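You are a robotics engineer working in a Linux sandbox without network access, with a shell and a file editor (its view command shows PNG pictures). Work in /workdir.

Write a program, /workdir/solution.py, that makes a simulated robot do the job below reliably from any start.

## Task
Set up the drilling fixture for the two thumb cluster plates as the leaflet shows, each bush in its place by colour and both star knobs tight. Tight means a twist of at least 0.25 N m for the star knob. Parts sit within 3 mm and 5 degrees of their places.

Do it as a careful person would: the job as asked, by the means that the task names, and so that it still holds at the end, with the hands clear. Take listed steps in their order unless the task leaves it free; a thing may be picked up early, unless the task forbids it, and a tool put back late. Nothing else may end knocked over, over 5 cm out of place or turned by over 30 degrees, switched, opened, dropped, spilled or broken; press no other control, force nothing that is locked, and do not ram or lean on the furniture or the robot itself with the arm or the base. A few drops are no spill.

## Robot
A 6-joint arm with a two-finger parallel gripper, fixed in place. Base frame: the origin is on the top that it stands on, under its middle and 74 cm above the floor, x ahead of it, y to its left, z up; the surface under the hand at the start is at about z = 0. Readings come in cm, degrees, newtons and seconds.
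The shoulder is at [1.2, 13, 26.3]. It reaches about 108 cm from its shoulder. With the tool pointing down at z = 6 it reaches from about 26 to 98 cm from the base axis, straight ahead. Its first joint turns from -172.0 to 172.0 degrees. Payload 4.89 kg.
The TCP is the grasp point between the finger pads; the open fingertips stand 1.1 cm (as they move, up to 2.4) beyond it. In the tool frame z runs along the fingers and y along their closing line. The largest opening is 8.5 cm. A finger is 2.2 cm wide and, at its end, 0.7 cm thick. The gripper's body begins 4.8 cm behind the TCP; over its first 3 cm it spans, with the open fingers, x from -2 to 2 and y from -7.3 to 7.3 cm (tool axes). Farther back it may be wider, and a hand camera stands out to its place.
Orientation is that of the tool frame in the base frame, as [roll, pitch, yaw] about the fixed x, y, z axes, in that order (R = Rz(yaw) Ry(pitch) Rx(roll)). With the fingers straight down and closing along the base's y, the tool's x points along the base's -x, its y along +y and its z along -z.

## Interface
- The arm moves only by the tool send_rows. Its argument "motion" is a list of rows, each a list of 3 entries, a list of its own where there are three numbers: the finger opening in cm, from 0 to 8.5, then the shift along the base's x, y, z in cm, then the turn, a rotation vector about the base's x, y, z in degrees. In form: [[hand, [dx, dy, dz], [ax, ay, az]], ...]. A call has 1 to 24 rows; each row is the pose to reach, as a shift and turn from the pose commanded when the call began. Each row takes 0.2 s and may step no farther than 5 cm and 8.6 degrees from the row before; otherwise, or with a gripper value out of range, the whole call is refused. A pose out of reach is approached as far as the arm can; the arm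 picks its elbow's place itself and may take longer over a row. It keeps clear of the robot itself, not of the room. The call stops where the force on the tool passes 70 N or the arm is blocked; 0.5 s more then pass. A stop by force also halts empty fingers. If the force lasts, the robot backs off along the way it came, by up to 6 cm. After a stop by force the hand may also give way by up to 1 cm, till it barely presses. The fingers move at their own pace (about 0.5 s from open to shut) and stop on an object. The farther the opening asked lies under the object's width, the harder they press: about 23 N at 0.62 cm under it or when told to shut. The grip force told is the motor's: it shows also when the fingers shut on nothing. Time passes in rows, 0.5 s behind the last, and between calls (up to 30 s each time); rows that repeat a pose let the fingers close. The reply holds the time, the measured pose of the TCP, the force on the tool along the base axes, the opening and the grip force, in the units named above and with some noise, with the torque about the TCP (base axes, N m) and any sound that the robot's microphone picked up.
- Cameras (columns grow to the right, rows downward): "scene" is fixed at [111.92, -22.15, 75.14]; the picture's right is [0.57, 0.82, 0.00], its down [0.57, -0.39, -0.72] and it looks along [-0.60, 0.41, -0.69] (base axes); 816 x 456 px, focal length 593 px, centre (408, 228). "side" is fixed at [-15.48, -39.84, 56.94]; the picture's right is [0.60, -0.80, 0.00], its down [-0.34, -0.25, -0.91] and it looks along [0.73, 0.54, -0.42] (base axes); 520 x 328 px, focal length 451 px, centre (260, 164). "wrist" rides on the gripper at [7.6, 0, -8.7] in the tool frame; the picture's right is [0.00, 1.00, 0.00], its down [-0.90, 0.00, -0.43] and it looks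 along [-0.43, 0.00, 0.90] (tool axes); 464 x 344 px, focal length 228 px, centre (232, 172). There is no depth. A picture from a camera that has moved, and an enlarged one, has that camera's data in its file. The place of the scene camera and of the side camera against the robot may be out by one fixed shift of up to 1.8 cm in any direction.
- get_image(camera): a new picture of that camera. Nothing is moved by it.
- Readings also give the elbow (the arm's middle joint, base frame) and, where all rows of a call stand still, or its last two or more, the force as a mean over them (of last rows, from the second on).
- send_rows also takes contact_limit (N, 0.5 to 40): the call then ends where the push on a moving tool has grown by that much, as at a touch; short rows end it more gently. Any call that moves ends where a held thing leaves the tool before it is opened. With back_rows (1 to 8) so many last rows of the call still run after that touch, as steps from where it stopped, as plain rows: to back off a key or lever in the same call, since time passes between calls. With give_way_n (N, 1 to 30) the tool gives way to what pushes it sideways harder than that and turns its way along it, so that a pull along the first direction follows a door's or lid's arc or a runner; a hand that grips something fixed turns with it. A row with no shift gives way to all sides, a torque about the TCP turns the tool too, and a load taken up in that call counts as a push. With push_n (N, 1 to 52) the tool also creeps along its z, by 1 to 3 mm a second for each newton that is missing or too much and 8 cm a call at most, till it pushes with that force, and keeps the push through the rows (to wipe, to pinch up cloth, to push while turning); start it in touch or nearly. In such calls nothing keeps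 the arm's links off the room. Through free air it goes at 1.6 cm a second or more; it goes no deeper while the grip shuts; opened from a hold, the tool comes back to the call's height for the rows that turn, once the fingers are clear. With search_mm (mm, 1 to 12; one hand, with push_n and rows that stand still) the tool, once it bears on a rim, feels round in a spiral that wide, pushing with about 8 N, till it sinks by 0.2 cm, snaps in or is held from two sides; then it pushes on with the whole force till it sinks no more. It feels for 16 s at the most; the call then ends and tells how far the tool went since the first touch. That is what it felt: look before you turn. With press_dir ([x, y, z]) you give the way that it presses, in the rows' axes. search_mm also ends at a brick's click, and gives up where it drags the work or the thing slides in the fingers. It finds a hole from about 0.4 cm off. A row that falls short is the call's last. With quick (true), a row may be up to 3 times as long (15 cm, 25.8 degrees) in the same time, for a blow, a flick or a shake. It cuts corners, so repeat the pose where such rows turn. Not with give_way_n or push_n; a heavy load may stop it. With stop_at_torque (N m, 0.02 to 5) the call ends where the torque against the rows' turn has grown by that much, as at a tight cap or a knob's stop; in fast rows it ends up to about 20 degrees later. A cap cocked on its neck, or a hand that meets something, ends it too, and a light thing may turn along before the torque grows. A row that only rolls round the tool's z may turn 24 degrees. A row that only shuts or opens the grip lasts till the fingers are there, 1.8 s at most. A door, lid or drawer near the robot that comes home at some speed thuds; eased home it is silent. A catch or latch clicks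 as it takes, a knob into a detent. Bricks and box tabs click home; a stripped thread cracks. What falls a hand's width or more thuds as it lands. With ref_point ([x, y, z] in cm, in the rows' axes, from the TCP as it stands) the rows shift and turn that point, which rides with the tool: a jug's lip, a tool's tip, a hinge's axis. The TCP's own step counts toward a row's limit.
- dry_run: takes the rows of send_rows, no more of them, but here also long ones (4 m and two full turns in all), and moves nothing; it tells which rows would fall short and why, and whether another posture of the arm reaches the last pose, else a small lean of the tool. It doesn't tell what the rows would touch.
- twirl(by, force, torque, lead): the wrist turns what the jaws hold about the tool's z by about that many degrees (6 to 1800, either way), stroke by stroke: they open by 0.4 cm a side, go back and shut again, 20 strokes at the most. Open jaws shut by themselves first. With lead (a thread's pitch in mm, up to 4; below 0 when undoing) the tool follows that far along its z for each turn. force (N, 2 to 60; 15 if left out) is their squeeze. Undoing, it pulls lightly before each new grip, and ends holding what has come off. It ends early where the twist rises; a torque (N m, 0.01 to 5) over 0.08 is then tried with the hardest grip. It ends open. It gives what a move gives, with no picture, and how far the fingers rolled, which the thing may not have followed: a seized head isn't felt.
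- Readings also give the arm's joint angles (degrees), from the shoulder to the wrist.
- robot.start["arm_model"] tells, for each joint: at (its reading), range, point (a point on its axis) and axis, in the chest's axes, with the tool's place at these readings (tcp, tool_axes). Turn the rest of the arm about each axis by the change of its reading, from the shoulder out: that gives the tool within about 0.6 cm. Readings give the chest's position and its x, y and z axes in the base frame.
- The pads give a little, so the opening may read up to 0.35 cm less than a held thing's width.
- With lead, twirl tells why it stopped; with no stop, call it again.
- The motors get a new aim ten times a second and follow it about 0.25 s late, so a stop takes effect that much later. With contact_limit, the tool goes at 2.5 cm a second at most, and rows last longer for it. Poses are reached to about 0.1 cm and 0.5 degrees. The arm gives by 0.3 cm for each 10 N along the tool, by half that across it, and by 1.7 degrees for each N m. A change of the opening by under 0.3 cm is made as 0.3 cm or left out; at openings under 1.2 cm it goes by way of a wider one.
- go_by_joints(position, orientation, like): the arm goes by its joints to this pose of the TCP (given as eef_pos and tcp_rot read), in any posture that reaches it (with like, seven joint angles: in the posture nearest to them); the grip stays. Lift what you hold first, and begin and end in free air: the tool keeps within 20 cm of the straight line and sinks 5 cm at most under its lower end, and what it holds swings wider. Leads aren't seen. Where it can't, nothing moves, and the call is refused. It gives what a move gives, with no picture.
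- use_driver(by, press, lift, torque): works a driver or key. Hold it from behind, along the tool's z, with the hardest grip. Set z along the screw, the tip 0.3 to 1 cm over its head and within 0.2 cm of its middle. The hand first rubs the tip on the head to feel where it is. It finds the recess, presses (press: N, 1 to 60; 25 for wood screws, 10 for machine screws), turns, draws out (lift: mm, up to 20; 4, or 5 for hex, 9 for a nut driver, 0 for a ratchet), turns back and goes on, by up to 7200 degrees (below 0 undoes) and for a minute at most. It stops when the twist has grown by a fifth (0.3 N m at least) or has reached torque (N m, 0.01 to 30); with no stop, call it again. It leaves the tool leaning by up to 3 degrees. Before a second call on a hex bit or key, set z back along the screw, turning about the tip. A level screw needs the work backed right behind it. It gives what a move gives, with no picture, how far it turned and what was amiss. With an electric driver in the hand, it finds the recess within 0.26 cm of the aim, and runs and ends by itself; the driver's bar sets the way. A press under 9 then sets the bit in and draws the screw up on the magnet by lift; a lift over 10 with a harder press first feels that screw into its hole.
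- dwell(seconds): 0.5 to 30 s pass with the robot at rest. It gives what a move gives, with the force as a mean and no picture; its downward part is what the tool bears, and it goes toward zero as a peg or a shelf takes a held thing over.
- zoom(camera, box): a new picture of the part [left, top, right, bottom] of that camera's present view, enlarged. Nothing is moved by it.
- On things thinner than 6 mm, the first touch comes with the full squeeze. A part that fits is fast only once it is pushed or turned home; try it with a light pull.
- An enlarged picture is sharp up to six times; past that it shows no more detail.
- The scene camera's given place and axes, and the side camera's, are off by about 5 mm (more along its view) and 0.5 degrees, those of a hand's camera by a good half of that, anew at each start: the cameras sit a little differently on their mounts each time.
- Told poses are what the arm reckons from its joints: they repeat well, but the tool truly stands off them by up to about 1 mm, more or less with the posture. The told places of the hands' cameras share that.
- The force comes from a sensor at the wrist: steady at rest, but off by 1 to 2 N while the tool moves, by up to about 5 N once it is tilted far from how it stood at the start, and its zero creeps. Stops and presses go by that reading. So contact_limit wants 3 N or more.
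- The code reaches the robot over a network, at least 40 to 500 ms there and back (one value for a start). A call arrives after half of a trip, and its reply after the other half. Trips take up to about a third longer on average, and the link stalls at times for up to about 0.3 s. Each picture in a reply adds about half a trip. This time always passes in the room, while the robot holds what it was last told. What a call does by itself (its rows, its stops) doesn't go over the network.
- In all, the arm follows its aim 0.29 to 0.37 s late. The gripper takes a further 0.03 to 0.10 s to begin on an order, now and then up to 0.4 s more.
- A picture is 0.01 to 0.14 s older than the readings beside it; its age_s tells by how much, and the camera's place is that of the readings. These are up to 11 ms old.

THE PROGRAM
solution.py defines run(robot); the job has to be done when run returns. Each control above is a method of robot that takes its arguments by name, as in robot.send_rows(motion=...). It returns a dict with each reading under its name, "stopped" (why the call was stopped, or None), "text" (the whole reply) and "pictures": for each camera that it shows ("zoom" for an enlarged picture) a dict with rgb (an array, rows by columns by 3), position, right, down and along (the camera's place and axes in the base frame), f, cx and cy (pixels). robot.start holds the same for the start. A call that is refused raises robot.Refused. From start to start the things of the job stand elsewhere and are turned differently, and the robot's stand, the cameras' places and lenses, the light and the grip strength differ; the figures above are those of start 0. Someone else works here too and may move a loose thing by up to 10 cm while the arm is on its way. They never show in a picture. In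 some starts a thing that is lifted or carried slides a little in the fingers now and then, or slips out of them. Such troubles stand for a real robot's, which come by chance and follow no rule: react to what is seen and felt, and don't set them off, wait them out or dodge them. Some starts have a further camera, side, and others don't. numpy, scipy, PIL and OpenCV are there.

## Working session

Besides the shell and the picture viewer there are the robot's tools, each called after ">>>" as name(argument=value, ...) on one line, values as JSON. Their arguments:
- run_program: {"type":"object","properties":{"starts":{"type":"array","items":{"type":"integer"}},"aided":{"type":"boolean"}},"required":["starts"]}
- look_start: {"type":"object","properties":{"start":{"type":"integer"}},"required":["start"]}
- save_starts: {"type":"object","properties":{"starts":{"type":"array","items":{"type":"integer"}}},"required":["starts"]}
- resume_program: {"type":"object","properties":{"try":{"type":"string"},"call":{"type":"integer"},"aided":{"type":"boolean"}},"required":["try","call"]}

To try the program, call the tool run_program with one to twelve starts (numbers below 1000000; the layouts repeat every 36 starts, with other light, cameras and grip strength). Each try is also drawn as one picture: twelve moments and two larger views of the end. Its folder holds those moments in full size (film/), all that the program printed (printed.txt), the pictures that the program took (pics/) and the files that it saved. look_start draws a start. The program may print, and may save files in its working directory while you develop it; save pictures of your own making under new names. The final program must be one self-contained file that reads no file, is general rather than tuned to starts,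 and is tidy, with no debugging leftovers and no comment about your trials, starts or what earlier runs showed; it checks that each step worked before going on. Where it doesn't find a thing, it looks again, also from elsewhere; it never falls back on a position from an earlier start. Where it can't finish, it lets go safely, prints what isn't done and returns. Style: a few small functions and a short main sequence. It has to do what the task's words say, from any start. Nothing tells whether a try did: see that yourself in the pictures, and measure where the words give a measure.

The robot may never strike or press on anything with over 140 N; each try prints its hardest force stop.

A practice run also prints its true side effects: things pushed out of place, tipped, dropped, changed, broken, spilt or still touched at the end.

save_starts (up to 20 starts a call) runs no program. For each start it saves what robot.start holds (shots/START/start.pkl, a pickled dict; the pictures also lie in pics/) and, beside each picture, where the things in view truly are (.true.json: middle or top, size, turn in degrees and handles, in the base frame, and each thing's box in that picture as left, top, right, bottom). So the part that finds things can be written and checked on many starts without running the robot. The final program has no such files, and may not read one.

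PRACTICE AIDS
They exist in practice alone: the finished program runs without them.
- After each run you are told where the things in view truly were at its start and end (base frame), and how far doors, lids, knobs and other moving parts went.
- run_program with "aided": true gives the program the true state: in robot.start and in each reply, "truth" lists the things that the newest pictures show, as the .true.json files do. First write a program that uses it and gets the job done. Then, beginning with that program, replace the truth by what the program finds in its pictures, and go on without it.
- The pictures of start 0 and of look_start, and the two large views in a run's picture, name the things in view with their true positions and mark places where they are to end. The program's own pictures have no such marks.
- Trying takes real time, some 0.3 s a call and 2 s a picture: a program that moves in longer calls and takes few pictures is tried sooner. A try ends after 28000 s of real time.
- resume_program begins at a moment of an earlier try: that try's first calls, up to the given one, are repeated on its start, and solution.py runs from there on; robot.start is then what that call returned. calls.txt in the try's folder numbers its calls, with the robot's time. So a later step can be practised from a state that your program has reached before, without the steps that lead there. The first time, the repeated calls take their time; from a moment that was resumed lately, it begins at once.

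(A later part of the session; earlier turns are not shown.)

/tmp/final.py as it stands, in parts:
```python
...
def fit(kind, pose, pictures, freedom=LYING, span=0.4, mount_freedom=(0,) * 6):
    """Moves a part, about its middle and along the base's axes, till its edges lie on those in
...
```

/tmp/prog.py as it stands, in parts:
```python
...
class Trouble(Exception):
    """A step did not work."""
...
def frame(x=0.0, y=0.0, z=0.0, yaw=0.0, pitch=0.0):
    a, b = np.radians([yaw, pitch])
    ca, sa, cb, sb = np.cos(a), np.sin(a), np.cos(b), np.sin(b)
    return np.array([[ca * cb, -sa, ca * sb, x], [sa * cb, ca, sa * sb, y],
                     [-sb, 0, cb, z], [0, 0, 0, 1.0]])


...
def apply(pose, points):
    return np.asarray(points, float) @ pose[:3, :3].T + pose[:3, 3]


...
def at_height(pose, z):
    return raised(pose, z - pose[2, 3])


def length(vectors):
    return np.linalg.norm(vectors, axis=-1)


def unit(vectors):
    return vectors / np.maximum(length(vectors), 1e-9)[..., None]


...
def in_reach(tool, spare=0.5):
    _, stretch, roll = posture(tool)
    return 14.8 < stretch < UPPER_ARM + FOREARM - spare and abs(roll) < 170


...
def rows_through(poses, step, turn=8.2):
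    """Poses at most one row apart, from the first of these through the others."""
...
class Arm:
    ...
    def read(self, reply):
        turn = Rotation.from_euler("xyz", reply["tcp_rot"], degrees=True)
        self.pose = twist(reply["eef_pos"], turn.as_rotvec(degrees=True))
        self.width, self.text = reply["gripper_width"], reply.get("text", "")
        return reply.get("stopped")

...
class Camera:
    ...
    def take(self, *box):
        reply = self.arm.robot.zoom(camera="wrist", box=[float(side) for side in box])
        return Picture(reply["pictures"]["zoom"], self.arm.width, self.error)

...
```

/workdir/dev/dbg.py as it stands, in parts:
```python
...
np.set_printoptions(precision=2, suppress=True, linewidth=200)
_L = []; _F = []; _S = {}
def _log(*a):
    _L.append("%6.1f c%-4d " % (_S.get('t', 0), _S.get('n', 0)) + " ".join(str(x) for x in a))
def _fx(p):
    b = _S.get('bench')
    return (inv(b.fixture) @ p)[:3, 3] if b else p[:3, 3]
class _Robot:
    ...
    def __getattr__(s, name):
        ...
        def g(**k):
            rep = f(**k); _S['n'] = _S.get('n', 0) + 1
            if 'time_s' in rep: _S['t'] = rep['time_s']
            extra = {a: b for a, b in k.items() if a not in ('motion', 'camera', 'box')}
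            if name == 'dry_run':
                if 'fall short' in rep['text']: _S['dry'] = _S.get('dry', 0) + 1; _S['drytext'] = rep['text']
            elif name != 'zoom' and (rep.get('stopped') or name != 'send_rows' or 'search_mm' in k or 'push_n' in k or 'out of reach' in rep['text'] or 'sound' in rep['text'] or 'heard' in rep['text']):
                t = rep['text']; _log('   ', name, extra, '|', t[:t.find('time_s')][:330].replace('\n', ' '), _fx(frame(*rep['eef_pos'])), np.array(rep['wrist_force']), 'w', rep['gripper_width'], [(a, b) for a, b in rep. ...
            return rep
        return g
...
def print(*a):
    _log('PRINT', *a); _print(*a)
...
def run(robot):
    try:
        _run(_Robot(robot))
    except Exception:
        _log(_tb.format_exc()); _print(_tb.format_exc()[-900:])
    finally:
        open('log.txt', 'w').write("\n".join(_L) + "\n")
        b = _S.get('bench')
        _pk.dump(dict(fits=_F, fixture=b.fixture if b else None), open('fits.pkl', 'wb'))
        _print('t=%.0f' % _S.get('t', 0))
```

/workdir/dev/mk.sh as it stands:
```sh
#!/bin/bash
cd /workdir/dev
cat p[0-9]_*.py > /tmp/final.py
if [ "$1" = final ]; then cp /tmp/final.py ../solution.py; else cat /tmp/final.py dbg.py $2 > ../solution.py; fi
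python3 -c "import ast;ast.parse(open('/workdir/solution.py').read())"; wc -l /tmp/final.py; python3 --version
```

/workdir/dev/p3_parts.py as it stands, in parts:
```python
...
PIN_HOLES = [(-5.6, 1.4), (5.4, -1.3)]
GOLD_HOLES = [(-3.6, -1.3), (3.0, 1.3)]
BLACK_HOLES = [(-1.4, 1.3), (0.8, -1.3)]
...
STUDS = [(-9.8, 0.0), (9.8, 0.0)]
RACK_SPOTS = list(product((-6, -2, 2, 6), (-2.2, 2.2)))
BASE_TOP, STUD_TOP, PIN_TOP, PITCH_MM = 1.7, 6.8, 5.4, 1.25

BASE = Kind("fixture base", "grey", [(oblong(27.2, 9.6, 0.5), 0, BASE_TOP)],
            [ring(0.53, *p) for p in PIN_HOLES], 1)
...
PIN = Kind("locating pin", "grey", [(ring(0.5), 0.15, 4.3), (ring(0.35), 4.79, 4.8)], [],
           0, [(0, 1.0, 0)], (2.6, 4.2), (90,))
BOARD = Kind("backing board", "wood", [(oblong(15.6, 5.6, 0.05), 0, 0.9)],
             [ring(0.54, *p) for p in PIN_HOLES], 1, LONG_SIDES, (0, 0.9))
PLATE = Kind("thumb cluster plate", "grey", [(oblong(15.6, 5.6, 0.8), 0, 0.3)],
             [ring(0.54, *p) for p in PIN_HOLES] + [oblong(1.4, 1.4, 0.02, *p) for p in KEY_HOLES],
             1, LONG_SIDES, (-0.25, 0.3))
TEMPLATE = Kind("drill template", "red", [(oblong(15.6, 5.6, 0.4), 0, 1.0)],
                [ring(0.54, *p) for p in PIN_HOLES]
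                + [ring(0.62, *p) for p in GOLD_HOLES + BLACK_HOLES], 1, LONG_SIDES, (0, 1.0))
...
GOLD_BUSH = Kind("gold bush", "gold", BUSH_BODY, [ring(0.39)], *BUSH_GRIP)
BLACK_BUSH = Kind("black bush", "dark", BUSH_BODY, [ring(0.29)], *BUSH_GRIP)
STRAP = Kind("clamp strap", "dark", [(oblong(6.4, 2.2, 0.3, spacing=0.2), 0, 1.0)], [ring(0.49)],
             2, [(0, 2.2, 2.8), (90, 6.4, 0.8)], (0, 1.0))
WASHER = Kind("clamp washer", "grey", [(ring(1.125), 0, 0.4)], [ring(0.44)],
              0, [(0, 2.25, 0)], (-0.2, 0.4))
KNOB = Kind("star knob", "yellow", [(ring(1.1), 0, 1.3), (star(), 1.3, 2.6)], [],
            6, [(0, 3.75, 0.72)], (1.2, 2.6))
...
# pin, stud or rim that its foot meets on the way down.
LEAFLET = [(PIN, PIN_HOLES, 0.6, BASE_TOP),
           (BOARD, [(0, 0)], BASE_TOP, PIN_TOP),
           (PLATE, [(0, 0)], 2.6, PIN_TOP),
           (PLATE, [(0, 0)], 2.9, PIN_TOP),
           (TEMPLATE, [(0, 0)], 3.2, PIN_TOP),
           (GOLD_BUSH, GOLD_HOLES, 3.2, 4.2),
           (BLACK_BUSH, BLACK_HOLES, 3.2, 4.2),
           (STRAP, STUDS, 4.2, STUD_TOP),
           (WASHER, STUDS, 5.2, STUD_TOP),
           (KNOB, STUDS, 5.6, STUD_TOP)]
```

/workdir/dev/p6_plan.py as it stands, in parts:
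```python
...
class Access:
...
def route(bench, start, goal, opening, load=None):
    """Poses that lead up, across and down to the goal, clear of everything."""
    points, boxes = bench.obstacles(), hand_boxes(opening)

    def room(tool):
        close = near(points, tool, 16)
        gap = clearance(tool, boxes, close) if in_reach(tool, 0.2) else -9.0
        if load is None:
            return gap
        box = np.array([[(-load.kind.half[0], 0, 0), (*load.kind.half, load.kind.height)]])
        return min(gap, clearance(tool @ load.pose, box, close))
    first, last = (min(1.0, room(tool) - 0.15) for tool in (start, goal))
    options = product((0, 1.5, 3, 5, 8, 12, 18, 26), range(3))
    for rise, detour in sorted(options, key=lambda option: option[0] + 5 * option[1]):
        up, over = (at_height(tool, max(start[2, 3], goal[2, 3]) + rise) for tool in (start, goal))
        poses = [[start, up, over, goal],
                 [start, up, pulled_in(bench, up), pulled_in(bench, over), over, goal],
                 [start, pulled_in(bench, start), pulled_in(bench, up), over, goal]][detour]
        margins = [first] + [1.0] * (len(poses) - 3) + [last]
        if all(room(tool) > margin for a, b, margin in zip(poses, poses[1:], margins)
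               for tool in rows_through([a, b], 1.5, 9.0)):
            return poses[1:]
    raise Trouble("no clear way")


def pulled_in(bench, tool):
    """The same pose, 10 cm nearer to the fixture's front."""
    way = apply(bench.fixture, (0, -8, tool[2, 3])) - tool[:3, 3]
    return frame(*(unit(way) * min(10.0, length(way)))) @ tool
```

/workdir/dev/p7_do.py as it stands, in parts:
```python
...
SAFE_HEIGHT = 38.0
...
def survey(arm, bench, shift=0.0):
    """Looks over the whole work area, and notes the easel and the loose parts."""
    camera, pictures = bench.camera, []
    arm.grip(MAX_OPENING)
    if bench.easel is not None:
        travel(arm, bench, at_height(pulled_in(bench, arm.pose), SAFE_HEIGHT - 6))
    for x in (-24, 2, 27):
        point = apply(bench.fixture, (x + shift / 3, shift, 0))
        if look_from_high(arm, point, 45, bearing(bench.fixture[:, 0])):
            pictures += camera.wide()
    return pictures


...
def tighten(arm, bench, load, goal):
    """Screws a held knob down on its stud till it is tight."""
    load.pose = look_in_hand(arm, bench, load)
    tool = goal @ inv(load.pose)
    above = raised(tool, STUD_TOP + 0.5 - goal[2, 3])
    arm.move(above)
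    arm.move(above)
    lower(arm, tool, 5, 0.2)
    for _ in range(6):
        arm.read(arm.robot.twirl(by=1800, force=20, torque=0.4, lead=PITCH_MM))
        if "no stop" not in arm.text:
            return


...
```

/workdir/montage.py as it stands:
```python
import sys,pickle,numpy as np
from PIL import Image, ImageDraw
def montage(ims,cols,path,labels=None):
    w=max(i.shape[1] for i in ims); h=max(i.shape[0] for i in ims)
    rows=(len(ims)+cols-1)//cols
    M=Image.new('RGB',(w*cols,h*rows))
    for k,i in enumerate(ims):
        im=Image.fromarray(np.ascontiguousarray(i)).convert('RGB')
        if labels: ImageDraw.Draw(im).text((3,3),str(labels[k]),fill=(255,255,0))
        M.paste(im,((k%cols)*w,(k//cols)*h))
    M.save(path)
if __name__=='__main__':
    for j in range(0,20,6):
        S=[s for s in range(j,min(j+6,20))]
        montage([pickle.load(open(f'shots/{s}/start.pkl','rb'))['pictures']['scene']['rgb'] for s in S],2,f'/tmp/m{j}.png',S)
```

```bash
cd /workdir; cut -c1-300 runs/011_start6/log.txt | sed -n '24,50p'; cat dev/devlib.py; cat dev/c17.py; cat tr.py
```

```text
  79.3 c61       fit pick locating pin share 0.90 d [-0.01 -0.01  0.  ] rot [0. 0. 0.]
  84.3 c63       lower missing 0.00 w 2.16
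  92.3 c69       fit look_in_hand locating pin share 0.92 d [-0.07 -0.    0.  ] rot [ 0. -0. -0.]
  92.3 c69       fit look_in_hand locating pin share 1.00 d [ 0.02  0.03 -0.11] rot [ 0.19 -0.08 -0.  ]
  97.1 c72       lower missing 0.00 w 0.99
 100.1 c75       fit is_fitted locating pin share 0.76 d [-0.07 -0.02  0.  ] rot [0.   0.   0.06]
 100.1 c75   DONE locating pin
 104.1 c79     near [('backing board', [-14.1, 11.8, 0.0])]
 104.1 c81     plan backing board [-14.11  11.84   0.  ] tilt 0 cpu 0.3 dry 0 cost 1.7 lean 0 hold 0.71 drop 0.00 tool [0.   0.   2.19] take 0.1/6.80 leave 0.1/6.80
 109.9 c84       fit pick backing board share 0.96 d [0.   0.01 0.  ] rot [0.   0.   0.06]
 113.1 c86       lower missing 0.04 w 6.80
 120.2 c90       send_rows {} |  [ 0.02 -0.02 10.31] [0.  0.3 0.1] w 1.28 []
 120.2 c90   PRINT Trying again: a move was stopped (stopped in row 7: the held thing left the tool; the commanded pose is now the measured one).
 137.2 c107  stock 10 [('drill template', [13.0, 12.8, 0.0]), ('thumb cluster plate', [-30.6, -10.5, 1.4]), ('thumb cluster plate', [-31.2, -1.3, 1.4]), ('clamp strap', [3.4, -24.7, 0.0]), ('clamp strap', [1.7, -10.8, 0.0]), ('gold bush', [30.1, -12.8, 0.0]), ('gold bush', [10.2, -9.1, 0.0]), ('blac
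 154.4 c122  stock 11 [('drill template', [13.0, 12.8, 0.0]), ('thumb cluster plate', [-30.6, -10.5, 1.4]), ('thumb cluster plate', [-31.2, -1.3, 1.4]), ('clamp strap', [3.4, -24.7, 0.0]), ('clamp strap', [1.8, -10.9, 0.0]), ('gold bush', [10.3, -9.2, 0.0]), ('gold bush', [30.1, -12.8, 0.0]), ('blac
 171.4 c137  stock 13 [('drill template', [13.0, 12.8, 0.0]), ('thumb cluster plate', [-30.5, -10.4, 1.4]), ('thumb cluster plate', [-31.1, -1.3, 1.4]), ('star knob', [33.1, 20.9, 0.0]), ('clamp strap', [3.4, -24.7, 0.0]), ('clamp strap', [1.7, -10.9, 0.0]), ('gold bush', [10.2, -9.2, 0.0]), ('gold 
 171.4 c137  PRINT Trying again: no backing board was found that can be taken.
 191.7 c154  stock 13 [('drill template', [13.0, 12.8, 0.0]), ('thumb cluster plate', [-30.6, -10.5, 1.4]), ('thumb cluster plate', [-31.2, -1.3, 1.4]), ('clamp strap', [3.4, -24.7, 0.0]), ('clamp strap', [1.8, -10.8, 0.0]), ('gold bush', [30.1, -12.9, 0.0]), ('gold bush', [10.3, -9.1, 0.0]), ('blac
 209.2 c169  stock 13 [('drill template', [13.0, 12.8, 0.0]), ('thumb cluster plate', [-30.6, -10.5, 1.4]), ('thumb cluster plate', [-31.2, -1.3, 1.4]), ('clamp strap', [3.4, -24.7, 0.0]), ('clamp strap', [1.8, -10.8, 0.0]), ('gold bush', [10.3, -9.1, 0.0]), ('gold bush', [30.1, -12.8, 0.0]), ('blac
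 226.4 c184  stock 14 [('drill template', [13.1, 12.8, 0.0]), ('thumb cluster plate', [-30.6, -10.4, 1.4]), ('thumb cluster plate', [-31.2, -1.3, 1.4]), ('star knob', [33.1, 20.9, 0.0]), ('clamp strap', [3.4, -24.7, 0.0]), ('clamp strap', [1.8, -10.9, 0.0]), ('gold bush', [10.3, -9.1, 0.0]), ('gold 
 226.4 c184  PRINT Trying again: no backing board was found that can be taken.
 246.5 c201  stock 13 [('drill template', [13.1, 12.8, 0.0]), ('thumb cluster plate', [-30.6, -10.5, 1.4]), ('thumb cluster plate', [-31.2, -1.3, 1.4]), ('clamp strap', [3.4, -24.7, 0.0]), ('clamp strap', [1.8, -10.8, 0.0]), ('gold bush', [30.1, -12.8, 0.0]), ('gold bush', [10.3, -9.1, 0.0]), ('blac
 263.4 c216  stock 13 [('drill template', [13.0, 12.8, 0.0]), ('thumb cluster plate', [-30.6, -10.5, 1.4]), ('thumb cluster plate', [-31.2, -1.3, 1.4]), ('clamp strap', [3.4, -24.7, 0.0]), ('clamp strap', [1.8, -10.9, 0.0]), ('gold bush', [10.3, -9.1, 0.0]), ('gold bush', [30.1, -12.9, 0.0]), ('blac
 280.8 c231  stock 13 [('drill template', [13.0, 12.8, 0.0]), ('thumb cluster plate', [-30.6, -10.4, 1.4]), ('thumb cluster plate', [-31.2, -1.3, 1.4]), ('star knob', [33.1, 20.9, 0.0]), ('clamp strap', [3.4, -24.7, 0.0]), ('clamp strap', [1.7, -10.9, 0.0]), ('gold bush', [10.2, -9.2, 0.0]), ('gold 
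 280.8 c231  PRINT Trying again: no backing board was found that can be taken.
 301.2 c248  stock 12 [('drill template', [13.0, 12.8, 0.0]), ('thumb cluster plate', [-30.6, -10.4, 1.4]), ('thumb cluster plate', [-31.1, -1.3, 1.4]), ('clamp strap', [3.4, -24.7, 0.0]), ('clamp strap', [1.8, -10.8, 0.0]), ('gold bush', [30.1, -12.8, 0.0]), ('gold bush', [10.3, -9.1, 0.0]), ('blac
 318.0 c263  stock 13 [('drill template', [13.1, 12.8, 0.0]), ('thumb cluster plate', [-30.6, -10.5, 1.4]), ('thumb cluster plate', [-31.2, -1.3, 1.4]), ('clamp strap', [3.4, -24.7, 0.0]), ('clamp strap', [1.8, -10.9, 0.0]), ('gold bush', [10.3, -9.2, 0.0]), ('gold bush', [30.1, -12.8, 0.0]), ('blac
import pickle,glob,sys,json
sys.path.append('/workdir')
from montage import montage
src=''.join(open(f).read() for f in sorted(glob.glob('/workdir/dev/p[0-9]_*.py')))
open('/tmp/prog.py','w').write(src); sys.path.append('/tmp')
from prog import *
np.set_printoptions(precision=2,suppress=True,linewidth=200)
COL=dict(dark=(0,0,0),grey=(200,200,200),yellow=(255,255,0),red=(255,0,0),wood=(160,100,30),bench=(60,110,200))
def paint(C): return np.clip(sum(C[k][...,None]*np.array(v) for k,v in COL.items()),0,255).astype(np.uint8)
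def surveys():
    for f in sorted(glob.glob('/workdir/runs/009*/log.pkl'))+sorted(glob.glob('/workdir/runs/008*/log.pkl')):
        D=pickle.load(open(f,'rb'))
        for l in D['log']: l['P']=Picture(l['pic'],l['w'],np.eye(4))
        D['name']=f.split('/')[-2][9:]; D['S']=[l['P'] for l in D['log'] if l['tag']=='s']; D['bench']=bench_colour(D['S'])
        yield D
NAMED={'backing board':BOARD,'thumb cluster plate':PLATE,'drill template':TEMPLATE,'clamp strap':STRAP,'clamp washer':WASHER,'locating pin':PIN,'wide drill bush':GOLD_BUSH,'narrow drill bush':BLACK_BUSH,'star knob':KNOB}
def overlay(P,items,gain=1.3):
    im=np.clip(255*(P.rgb/255)**.8*gain/1.3,0,255).astype(np.uint8).copy()
    for kind,pose,col in items:
        pts,_=visible_edges(kind,pose,P)
        for u in P.pixels(apply(pose,pts)):
            if np.isfinite(u).all() and abs(u).max()<2000: cv2.circle(im,tuple(np.round(u*16).astype(int).tolist()),10,col,-1,cv2.LINE_AA,4)
    return im
from devlib import *
import time
E=pickle.load(open('cal.pkl','rb'))
class A:
    def can_follow(s,*a): return True
for D in surveys():
    T,M=E[D['name']]
    for l in D['log']: l['P'].correct(M)
    B=Bench(type('C',(),{})(),T); take_stock(B,D['S']); out=[]
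    for kind,places,z,entry in LEAFLET:
        for x,y in places:
            part=[p for p in B.loose if p.kind is kind][0]; goal=T@frame(x,y,z); t=time.time()
            w=plan(A(),B,part,goal,kind.order if kind is not KNOB else 0,0 if kind is KNOB else 40); tag=''
            if w is None: w=plan(A(),B,part,free_spot(B,part),0,90); tag='R'
            B.loose.remove(part)
            if w:
                c,g,ta,le=w
                try: r=route(B,raised(ta.tool,2),raised(le.tool,(entry if not tag else .7)+1.2-le.pose[2,3]),g.width,Part(kind,inv(g.tool))); r='' if len(r)==3 and r[0][2,3]-r[-1][2,3]<3.1 else f'route{len(r)}:{r[0][2,3]-r[-1][2,3]:.0f}'
                except Trouble: r='NOROUTE'
                out.append(f"{kind.name[:3]}{tag} {c:.1f} l{g.lean} h{g.hold:.2f}"+(f' t{ta.cost:.1f}' if ta.cost>.6 else '')+(f' p{le.cost:.1f}' if le.cost>.6 else '')+(' %.0fs'%(time.time()-t) if time.time()-t>2 else '')+r)
            else: out.append(kind.name+' NONE')
            B.fitted.append(Part(kind,goal))
    print(D['name'],' | '.join(out))
import json,glob,sys,numpy as np
def truth(s):
    T={}
    for f in glob.glob(f'shots/{s}/pics/*.true.json'):
        for t in json.load(open(f))['things']:
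            T[(t['name'],tuple(t['centre']))]=t
    return list(T.values())
if __name__=='__main__':
  for s in range(20):
    T=truth(s)
    print(s,len(T),'; '.join(f"{t['name'].replace('drill ','').replace('clamp ','').replace('thumb cluster ','').replace('locating ','').replace('star ','').replace('backing ','').replace(' bush','')} r{np.hypot(*t['centre'][:2]):.0f} z{t['centre'][2]}"+(f" TILT{t['tilt']} {t['size']}" if t['tilt'] else '') for t in sorted(T,key=lambda t:t['name'])))
  import collections
  print(collections.Counter((t['name'],tuple(t['size'])) for s in range(20) for t in truth(s)))
  print(set(k for s in range(20) for t in truth(s) for k in t))
```

```bash
cd /workdir; nproc; free -g | head -2; python3 tr.py | tail -2 | cut -c1-1500; python3 - <<'EOF'
import json
print(json.load(open('/workdir/shots/14/pics/000_scene.true.json'))['things'][:20])
EOF
```

```text
2
               total        used        free      shared  buff/cache   available
Mem:               3           0           3           0           0           3
Counter({('thumb cluster plate', (15.6, 5.6, 0.3)): 40, ('wide drill bush', (2.0, 2.0, 1.9)): 40, ('narrow drill bush', (2.0, 2.0, 1.9)): 40, ('locating pin', (1.0, 1.0, 4.8)): 40, ('clamp strap', (6.4, 2.2, 1.0)): 40, ('clamp washer', (2.3, 2.3, 0.4)): 40, ('star knob', (3.9, 3.8, 2.6)): 40, ('backing board', (15.6, 5.6, 0.9)): 20, ('drill template', (15.6, 5.6, 1.0)): 20})
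{'size', 'centre', 'name', 'tilt', 'foot_top_z', 'box', 'yaw'}
[{'name': 'backing board', 'centre': [51.3, 2.7, 0.5], 'size': [15.6, 5.6, 0.9], 'yaw': -14.0, 'tilt': 0, 'foot_top_z': [0.0, 0.9], 'box': [274, 248, 337, 319]}, {'name': 'thumb cluster plate', 'centre': [27.5, 20.6, 1.6], 'size': [15.6, 5.6, 0.3], 'yaw': 7.0, 'tilt': 0, 'foot_top_z': [1.4, 1.7], 'box': [282, 160, 350, 199]}, {'name': 'thumb cluster plate', 'centre': [26.2, 29.7, 1.6], 'size': [15.6, 5.6, 0.3], 'yaw': 9.0, 'tilt': 0, 'foot_top_z': [1.4, 1.7], 'box': [315, 144, 383, 179]}, {'name': 'drill template', 'centre': [72.5, 30.6, 0.5], 'size': [15.6, 5.6, 1.0], 'yaw': -15.0, 'tilt': 0, 'foot_top_z': [0.0, 1.0], 'box': [477, 242, 556, 311]}, {'name': 'wide drill bush', 'centre': [66.6, 9.1, 1.0], 'size': [2.0, 2.0, 1.9], 'yaw': -121.0, 'tilt': 0, 'foot_top_z': [0.0, 1.9], 'box': [386, 303, 399, 318]}, {'name': 'narrow drill bush', 'centre': [73.1, 9.0, 1.0], 'size': [2.0, 2.0, 1.9], 'yaw': -113.0, 'tilt': 0, 'foot_top_z': [0.0, 1.9], 'box': [413, 327, 427, 343]}, {'name': 'narrow drill bush', 'centre': [90.6, 15.5, 0.9], 'size': [2.0, 2.0, 1.9], 'yaw': 144.0, 'tilt': 63, 'foot_top_z': [-0.6, 2.4], 'box': [532, 379, 549, 396]}, {'name': 'wide drill bush', 'centre': [77.3, 2.9, 1.0], 'size': [2.0, 2.0, 1.9], 'yaw': -96.0, 'tilt': 0, 'foot_top_z': [0.0, 1.9], 'box': [399, 364, 414, 381]}, {'name': 'locating pin', 'centre': [75.0, 19.7, 3.0], 'size': [1.0, 1.0, 4.8], 'yaw': 0.0, 'tilt': 0, 'foot_top_z': [0.6, 5.4], 'box': [476, 288, 485, 312]}, {'name': 'clamp strap', 'centre': [87.3, 44.0, 0.5], 'size': [6.4, 2.2, 1.0], 'yaw': 111.0, 'tilt': 0, 'foot_top_z': [0.0, 1.0], 'box': [626, 271, 649, 302]}, {'name': 'clamp washer', 'centre': [83.0, 19.7, 2.2], 'size': [2.3, 2.3, 0.4], 'yaw': 0.0, 'tilt': 0, 'foot_top_z':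 [2.0, 2.4], 'box': [511, 327, 527, 340]}, {'name': 'locating pin', 'centre': [79.0, 19.7, 3.0], 'size': [1.0, 1.0, 4.8], 'yaw': 0.0, 'tilt': 0, 'foot_top_z': [0.6, 5.4], 'box': [495, 302, 504, 326]}, {'name': 'clamp strap', 'centre': [57.3, 31.0, 0.5], 'size': [6.4, 2.2, 1.0], 'yaw': -116.0, 'tilt': 0, 'foot_top_z': [0.0, 1.0], 'box': [436, 224, 472, 239]}, {'name': 'clamp washer', 'centre': [87.0, 19.7, 2.2], 'size': [2.3, 2.3, 0.4], 'yaw': 0.0, 'tilt': 0, 'foot_top_z': [2.0, 2.4], 'box': [532, 343, 549, 357]}, {'name': 'star knob', 'centre': [89.4, 26.3, 1.3], 'size': [3.9, 3.8, 2.6], 'yaw': -16.0, 'tilt': 0, 'foot_top_z': [0.0, 2.6], 'box': [568, 326, 597, 353]}, {'name': 'star knob', 'centre': [81.0, 41.8, 1.3], 'size': [3.9, 3.8, 2.6], 'yaw': 21.0, 'tilt': 0, 'foot_top_z': [0.0, 2.6], 'box': [586, 255, 612, 278]}]
```

View /workdir/runs/011_start6/film.png

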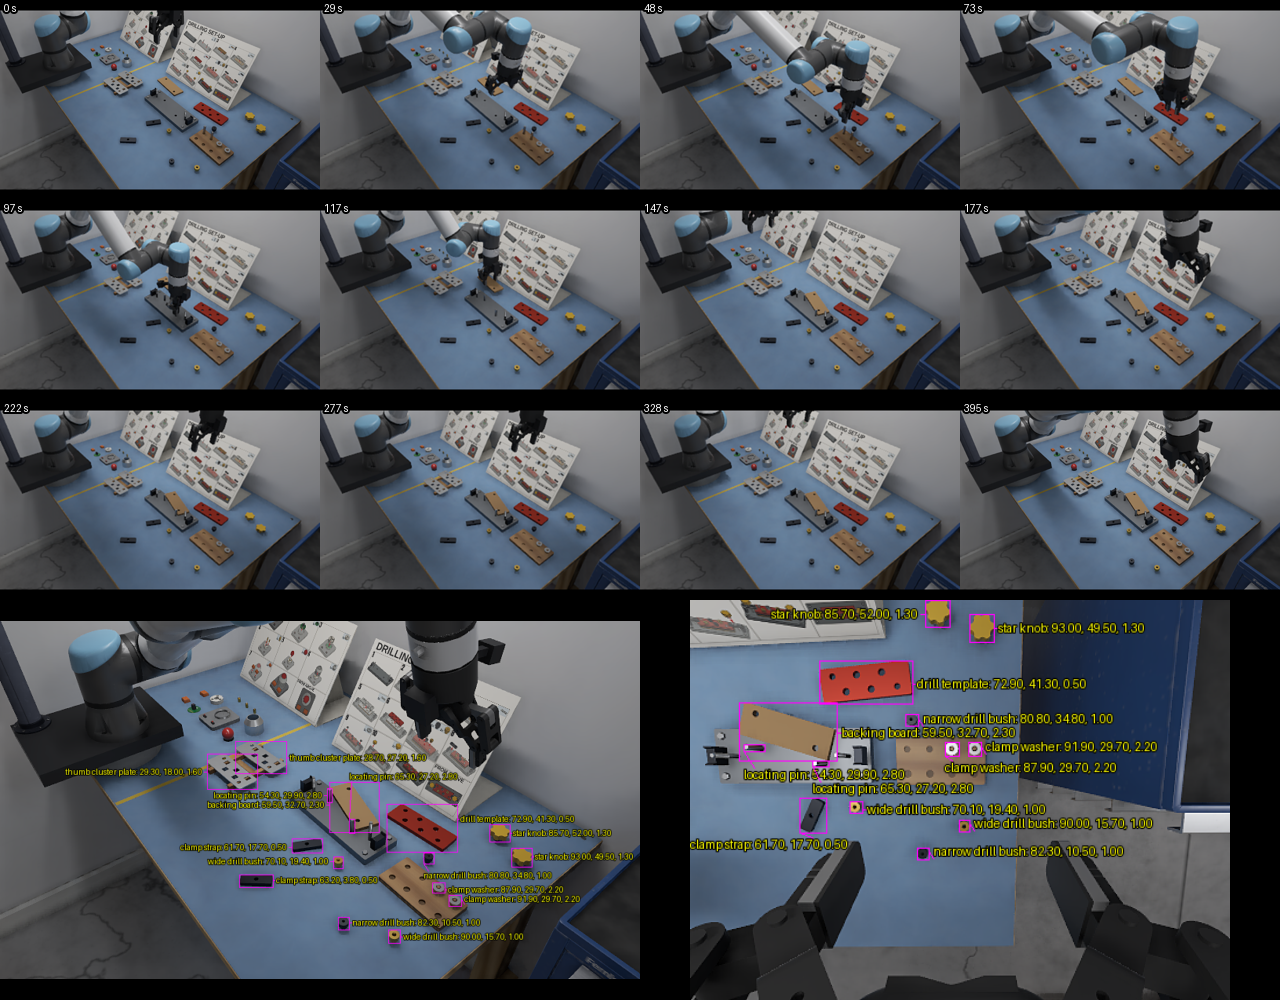

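```bash
cd /workdir/dev; python3 - <<'EOF'
import re
def sub(f,a,b,n=1):
    s=open(f).read(); assert a in s,(f,a); open(f,'w').write(s.replace(a,b,n))
sub('p3_parts.py','''LEAFLET = [(PIN, PIN_HOLES, 0.6, BASE_TOP),
           (BOARD, [(0, 0)], BASE_TOP, PIN_TOP),
           (PLATE, [(0, 0)], 2.6, PIN_TOP),
           (PLATE, [(0, 0)], 2.9, PIN_TOP),
           (TEMPLATE, [(0, 0)], 3.2, PIN_TOP),
           (GOLD_BUSH, GOLD_HOLES, 3.2, 4.2),
           (BLACK_BUSH, BLACK_HOLES, 3.2, 4.2),
           (STRAP, STUDS, 4.2, STUD_TOP),
           (WASHER, STUDS, 5.2, STUD_TOP),
           (KNOB, STUDS, 5.6, STUD_TOP)]''','''LEAFLET = [(PIN, PIN_HOLES, 0.4, 1.8),
           (BOARD, [(0, 0)], 1.8, PIN_TOP),
           (PLATE, [(0, 0)], 2.7, PIN_TOP),
           (PLATE, [(0, 0)], 3.0, PIN_TOP),
           (TEMPLATE, [(0, 0)], 3.3, PIN_TOP),
           (GOLD_BUSH, GOLD_HOLES, 3.4, 4.3),
           (BLACK_BUSH, BLACK_HOLES, 3.4, 4.3),
           (STRAP, STUDS, 4.3, STUD_TOP),
           (WASHER, STUDS, 5.3, STUD_TOP),
           (KNOB, STUDS, 5.7, STUD_TOP)]''')
sub('p3_parts.py','1.7, 6.8, 5.4, 1.25','1.7, 6.8, 5.2, 1.25')
sub('p7_do.py','''        if "no stop" not in arm.text:
            return
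''','''        if "torque asked for" in arm.text:
            return
''')
s=open('p6_plan.py').read()
i=s.index('    first, last = (min(1.0')
s=s[:i]+'''    first, last = (min(1.0, room(tool) - 0.15) for tool in (start, goal))
    options = product((0, 1.5, 3, 5, 8, 12, 18, 26), (0, 10), (0, 10))
    for rise, leave, come in sorted(options, key=lambda o: o[0] + (o[1] + o[2]) / 3):
        z = max(start[2, 3], goal[2, 3]) + rise
        poses = [start, pulled_in(bench, start, leave), pulled_in(bench, at_height(start, z), leave),
                 pulled_in(bench, at_height(goal, z), come), goal]
        if all(room(tool) > margin for a, b, margin in zip(poses, poses[1:], (first, first, 1.0, last))
               for tool in rows_through([a, b], 1.5, 9.0)):
            return poses[1:]
    raise Trouble("no clear way")


def pulled_in(bench, tool, distance):
    """The same pose, this much nearer to the fixture's front, or more if that brings it in reach."""
    way = apply(bench.fixture, (0, -8, tool[2, 3])) - tool[:3, 3]
    poses = [frame(*(unit(way) * min(d, length(way)))) @ tool for d in range(distance, 40, 2)]
    return next((pose for pose in poses if in_reach(pose)), tool)
'''
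open('p6_plan.py','w').write(s)
sub('p7_do.py','at_height(pulled_in(bench, arm.pose), SAFE_HEIGHT - 6)','pulled_in(bench, at_height(arm.pose, SAFE_HEIGHT - 6), 10)')
sub('dbg.py',"t = rep['text']; _log('   ', name, extra, '|', t[:t.find('time_s')][:330].replace('\\n', ' '),","t = rep['text']; _log('   ', name, extra, '|', t[t.find('chest axes') + 64:][:230].replace('\\n', ' '),")
sub('dbg.py',"            extra = {","""            if 'truth' in rep and name == 'zoom': _S['truth'] = rep['truth']; _T.append((_S['n'], rep['truth']))
            extra = {""")
sub('dbg.py',"_L = []; _F = [];","_L = []; _T = []; _F = [];")
sub('dbg.py',"dict(fits=_F,","dict(truth=_T, fits=_F,")
open('dbg.py','a').write('''
_lih = look_in_hand
def look_in_hand(arm, bench, load):
    r = _lih(arm, bench, load)
    p = bench.camera.take(0, 0, 464, 344)
    pose, share = fit(BASE, bench.fixture, [p], (0.3, 0.3, 0, 0, 0, 0.5), 0.25)
    _log('    hover part at', _fx(arm.pose @ r), 'base seen at', _fx(pose), 'share %.2f' % share)
    return r
''')
EOF
python3 c17.py | cut -c1-520; ./mk.sh
```

```text
10 loc 0.4 l0 h1.00route4:-0 | loc 0.4 l0 h1.00route4:-0 | bac 2.1 l0 h0.71route4:-4 | thu 2.9 l12 h0.92 p1.4route4:-3 | thu 1.4 l0 h1.00 p1.1route4:-3 | dri 2.0 l0 h0.79 t0.8route4:-4 | gol 2.0 l0 h0.64route4:-4 | gol 1.9 l0 h0.64route4:-4 | bla 1.9 l0 h0.64route4:-4 | bla 2.2 l0 h0.79 p1.0route4:-3 | cla 1.7 l0 h0.79route4:-6 | cla 1.3 l0 h0.79route4:-6 | cla 1.2 l0 h1.00 p1.1route4:-4 | cla 1.2 l0 h1.00 p1.1route4:-4 | sta 0.4 l0 h1.00route4:-6 | sta 0.4 l0 h1.00route4:-6
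13 loc 0.4 l0 h1.00route4:-0 | loc 0.4 l0 h1.00route4:-0 | bac 2.0 l0 h0.71route4:-4 | thu 2.9 l12 h0.92 p1.4route4:-3 | thu 1.4 l0 h1.00 p1.1route4:-3 | dri 1.4 l0 h0.79route4:-4 | gol 2.0 l0 h0.64route4:-3 | gol 1.9 l0 h0.64route4:-3 | bla 1.9 l0 h0.64route4:-4 | bla 2.2 l0 h0.79 p1.0route4:-3 | cla 1.4 l0 h0.79route4:-6 | cla 1.5 l0 h0.79route4:-6 | cla 1.2 l0 h1.00 p1.1route4:-4 | cla 1.2 l0 h1.00 p1.1route4:-4 | sta 0.5 l0 h1.00route4:-6 | sta 0.5 l0 h1.00route4:-6
16 loc 0.4 l0 h1.00route4:-0 | loc 0.4 l0 h1.00route4:-0 | bac 1.7 l0 h0.71route4:-4 | thu 3.5 l12 h0.92 p1.4route4:-3 | thu 1.4 l0 h1.00 p1.1route4:-3 | dri 2.0 l0 h0.79 t0.7route4:-4 | gol 2.0 l0 h0.64route4:-4 | gol 1.9 l0 h0.64route4:-4 | bla 1.9 l0 h0.64route4:-4 | bla 2.2 l0 h0.79 p1.0 2sroute4:-3 | cla 1.4 l0 h0.79route4:-6 | claR 3.8 l-12 h0.51route4:0 | cla 1.2 l0 h1.00 p1.1route4:-4 | cla 1.3 l0 h1.00 p1.1route4:-4 | sta 0.4 l0 h1.00route4:-6 | sta 0.4 l0 h1.00route4:-6
17 loc 0.4 l0 h1.00route4:-0 | loc 0.5 l0 h1.00route4:-0 | bac 1.6 l0 h0.71route4:-4 | thu 2.0 l0 h1.00 p1.1route4:-3 | thu 1.4 l0 h1.00 p1.1route4:-3 | dri 1.3 l0 h0.79route4:-4 | gol 2.2 l0 h0.64route4:-4 | gol 2.1 l0 h0.64route4:-4 | black bush NONE | bla 2.2 l0 h0.79 p1.0 2sroute4:-3 | cla 1.3 l0 h0.79route4:-6 | cla 1.2 l0 h0.79route4:-6 | cla 1.2 l0 h1.00 p1.1route4:-4 | cla 1.3 l0 h1.00 p1.1route4:-4 | staR 1.4 l-12 h0.96route4:0 | staR 1.6 l6 h0.97 t0.6route4:0
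4 loc 0.4 l0 h1.00route4:-0 | loc 0.4 l0 h1.00route4:-0 | bac 2.0 l0 h0.71route4:-4 | thu 1.3 l0 h1.00 p1.1route4:-3 | thu 1.2 l0 h1.00 p1.1route4:-3 | dri 2.7 l0 h0.79route4:-4 | gol 1.9 l0 h0.64route4:-4 | gol 1.9 l0 h0.64route4:-4 | bla 1.9 l0 h0.64route4:-4 | bla 2.3 l0 h0.79 p1.0route4:-3 | cla 1.5 l0 h0.79route4:-6 | cla 3.4 l-12 h0.54route4:-6 | cla 1.2 l0 h1.00 p1.1route4:-4 | cla 1.2 l0 h1.00 p1.1route4:-4 | sta 0.4 l0 h1.00route4:-6 | sta 0.4 l0 h1.00route4:-6
5 loc 0.4 l0 h1.00route4:-0 | loc 0.4 l0 h1.00route4:-0 | bac 2.1 l0 h0.71route4:-4 | thu 1.2 l0 h1.00 p1.1route4:-3 | thu 1.3 l0 h1.00 p1.1route4:-3 | dri 3.3 l0 h0.79 t0.7route4:-4 | gol 2.1 l0 h0.64route4:-3 | gol 1.9 l0 h0.64route4:-3 | bla 2.6 l-6 h0.57route4:-3 | bla 2.3 l0 h0.79 p1.0 2sroute4:-3 | cla 1.4 l0 h0.79route4:-6 | cla 1.3 l0 h0.79route4:-6 | cla 1.2 l0 h1.00 p1.1route4:-4 | cla 1.2 l0 h1.00 p1.1route4:-4 | sta 0.5 l0 h1.00route4:-6 | staR 1.5 l-12 h0.96route4:0
6 loc 0.4 l0 h1.00route4:-0 | loc 0.4 l0 h1.00route4:-0 | bac 1.7 l0 h0.71route4:-4 | thu 1.3 l0 h1.00 p1.1route4:-3 | thu 1.3 l0 h1.00 p1.1route4:-3 | dri 1.3 l0 h0.79route4:-4 | gol 2.0 l0 h0.64route4:-4 | gol 1.9 l0 h0.64route4:-4 | bla 1.9 l0 h0.64route4:-4 | bla 2.3 l0 h0.79 p1.0 2sroute4:-3 | cla 1.5 l0 h0.79route4:-6 | cla 1.5 l0 h0.79route4:-6 | cla 1.2 l0 h1.00 p1.1route4:-4 | cla 1.2 l0 h1.00 p1.1route4:-4 | staR 1.4 l-12 h0.96route4:0 | staR 2.3 l-24 h0.94route4:0
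8 loc 0.4 l0 h1.00route4:-0 | loc 0.4 l0 h1.00route4:-0 | bac 2.1 l0 h0.71route4:-4 | thu 2.9 l12 h0.92 p1.4route4:-3 | thu 3.8 l18 h0.87 p1.7route4:-3 | driR 1.2 l0 h0.79route4:0 | gol 1.9 l0 h0.64route4:-4 | gol 1.9 l0 h0.64route4:-4 | bla 2.1 l0 h0.64route4:-3 | bla 2.5 l0 h0.79 p1.0route4:-3 | cla 1.5 l0 h0.79route4:-6 | cla 1.5 l0 h0.79route4:-6 | cla 1.2 l0 h1.00 p1.1route4:-4 | cla 1.2 l0 h1.00 p1.1route4:-4 | sta 0.4 l0 h1.00route4:-6 | sta 0.4 l0 h1.00route4:-6
12 loc 0.4 l0 h1.00route4:-0 | loc 0.4 l0 h1.00route4:-0 | bac 1.7 l0 h0.71route4:-4 | thu 3.6 l12 h0.92 p1.4route4:-3 | thumb cluster plate NONE | dri 1.4 l0 h0.79route4:-4 | gol 2.0 l0 h0.64route4:-4 | gol 1.9 l0 h0.64route4:-4 | bla 1.9 l0 h0.64route4:-3 | bla 2.2 l0 h0.79 p1.0route4:-3 | cla 1.3 l0 h0.79route4:-6 | cla 1.8 l0 h0.79route4:-6 | cla 1.2 l0 h1.00 p1.1route4:-4 | cla 1.2 l0 h1.00 p1.1route4:-4 | sta 0.4 l0 h1.00route4:-6 | sta 0.4 l0 h1.00route4:-6
14 loc 0.4 l0 h1.00route4:-0 | loc 0.4 l0 h1.00route4:-0 | bac 1.6 l0 h0.71route4:-4 | thu 1.3 l0 h1.00 p1.1route4:-3 | thu 1.2 l0 h1.00 p1.1route4:-3 | dri 1.3 l0 h0.79route4:-4 | gol 2.0 l0 h0.64route4:-3 | gol 1.9 l0 h0.64route4:-4 | bla 1.9 l0 h0.64route4:-4 | black bush NONE | cla 3.4 l12 h0.54route4:-6 | cla 1.4 l0 h0.79route4:-6 | cla 1.2 l0 h1.00 p1.1route4:-4 | cla 1.2 l0 h1.00 p1.1route4:-4 | sta 0.5 l0 h1.00route4:-6 | sta 0.4 l0 h1.00route4:-6
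2 loc 0.4 l0 h1.00route4:-0 | loc 0.4 l0 h1.00route4:-0 | bac 1.6 l0 h0.71route4:-4 | thu 1.3 l0 h1.00 p1.1route4:-3 | thu 6.2 l24 h0.70 p1.5route4:-3 | dri 1.2 l0 h0.79route4:-4 | gol 1.9 l0 h0.64route4:-3 | gol 1.9 l0 h0.64route4:-4 | bla 1.9 l0 h0.64route4:-4 | bla 2.3 l0 h0.79 p1.0route4:-4 | cla 1.2 l0 h0.79route4:-6 | cla 1.4 l0 h0.79route4:-6 | cla 1.2 l0 h1.00 p1.1route4:-4 | cla 1.2 l0 h1.00 p1.1route4:-4 | sta 0.4 l0 h1.00route4:-6 | sta 0.6 l0 h1.00route4:-6
1212 /tmp/final.py
Python 3.13.15
```

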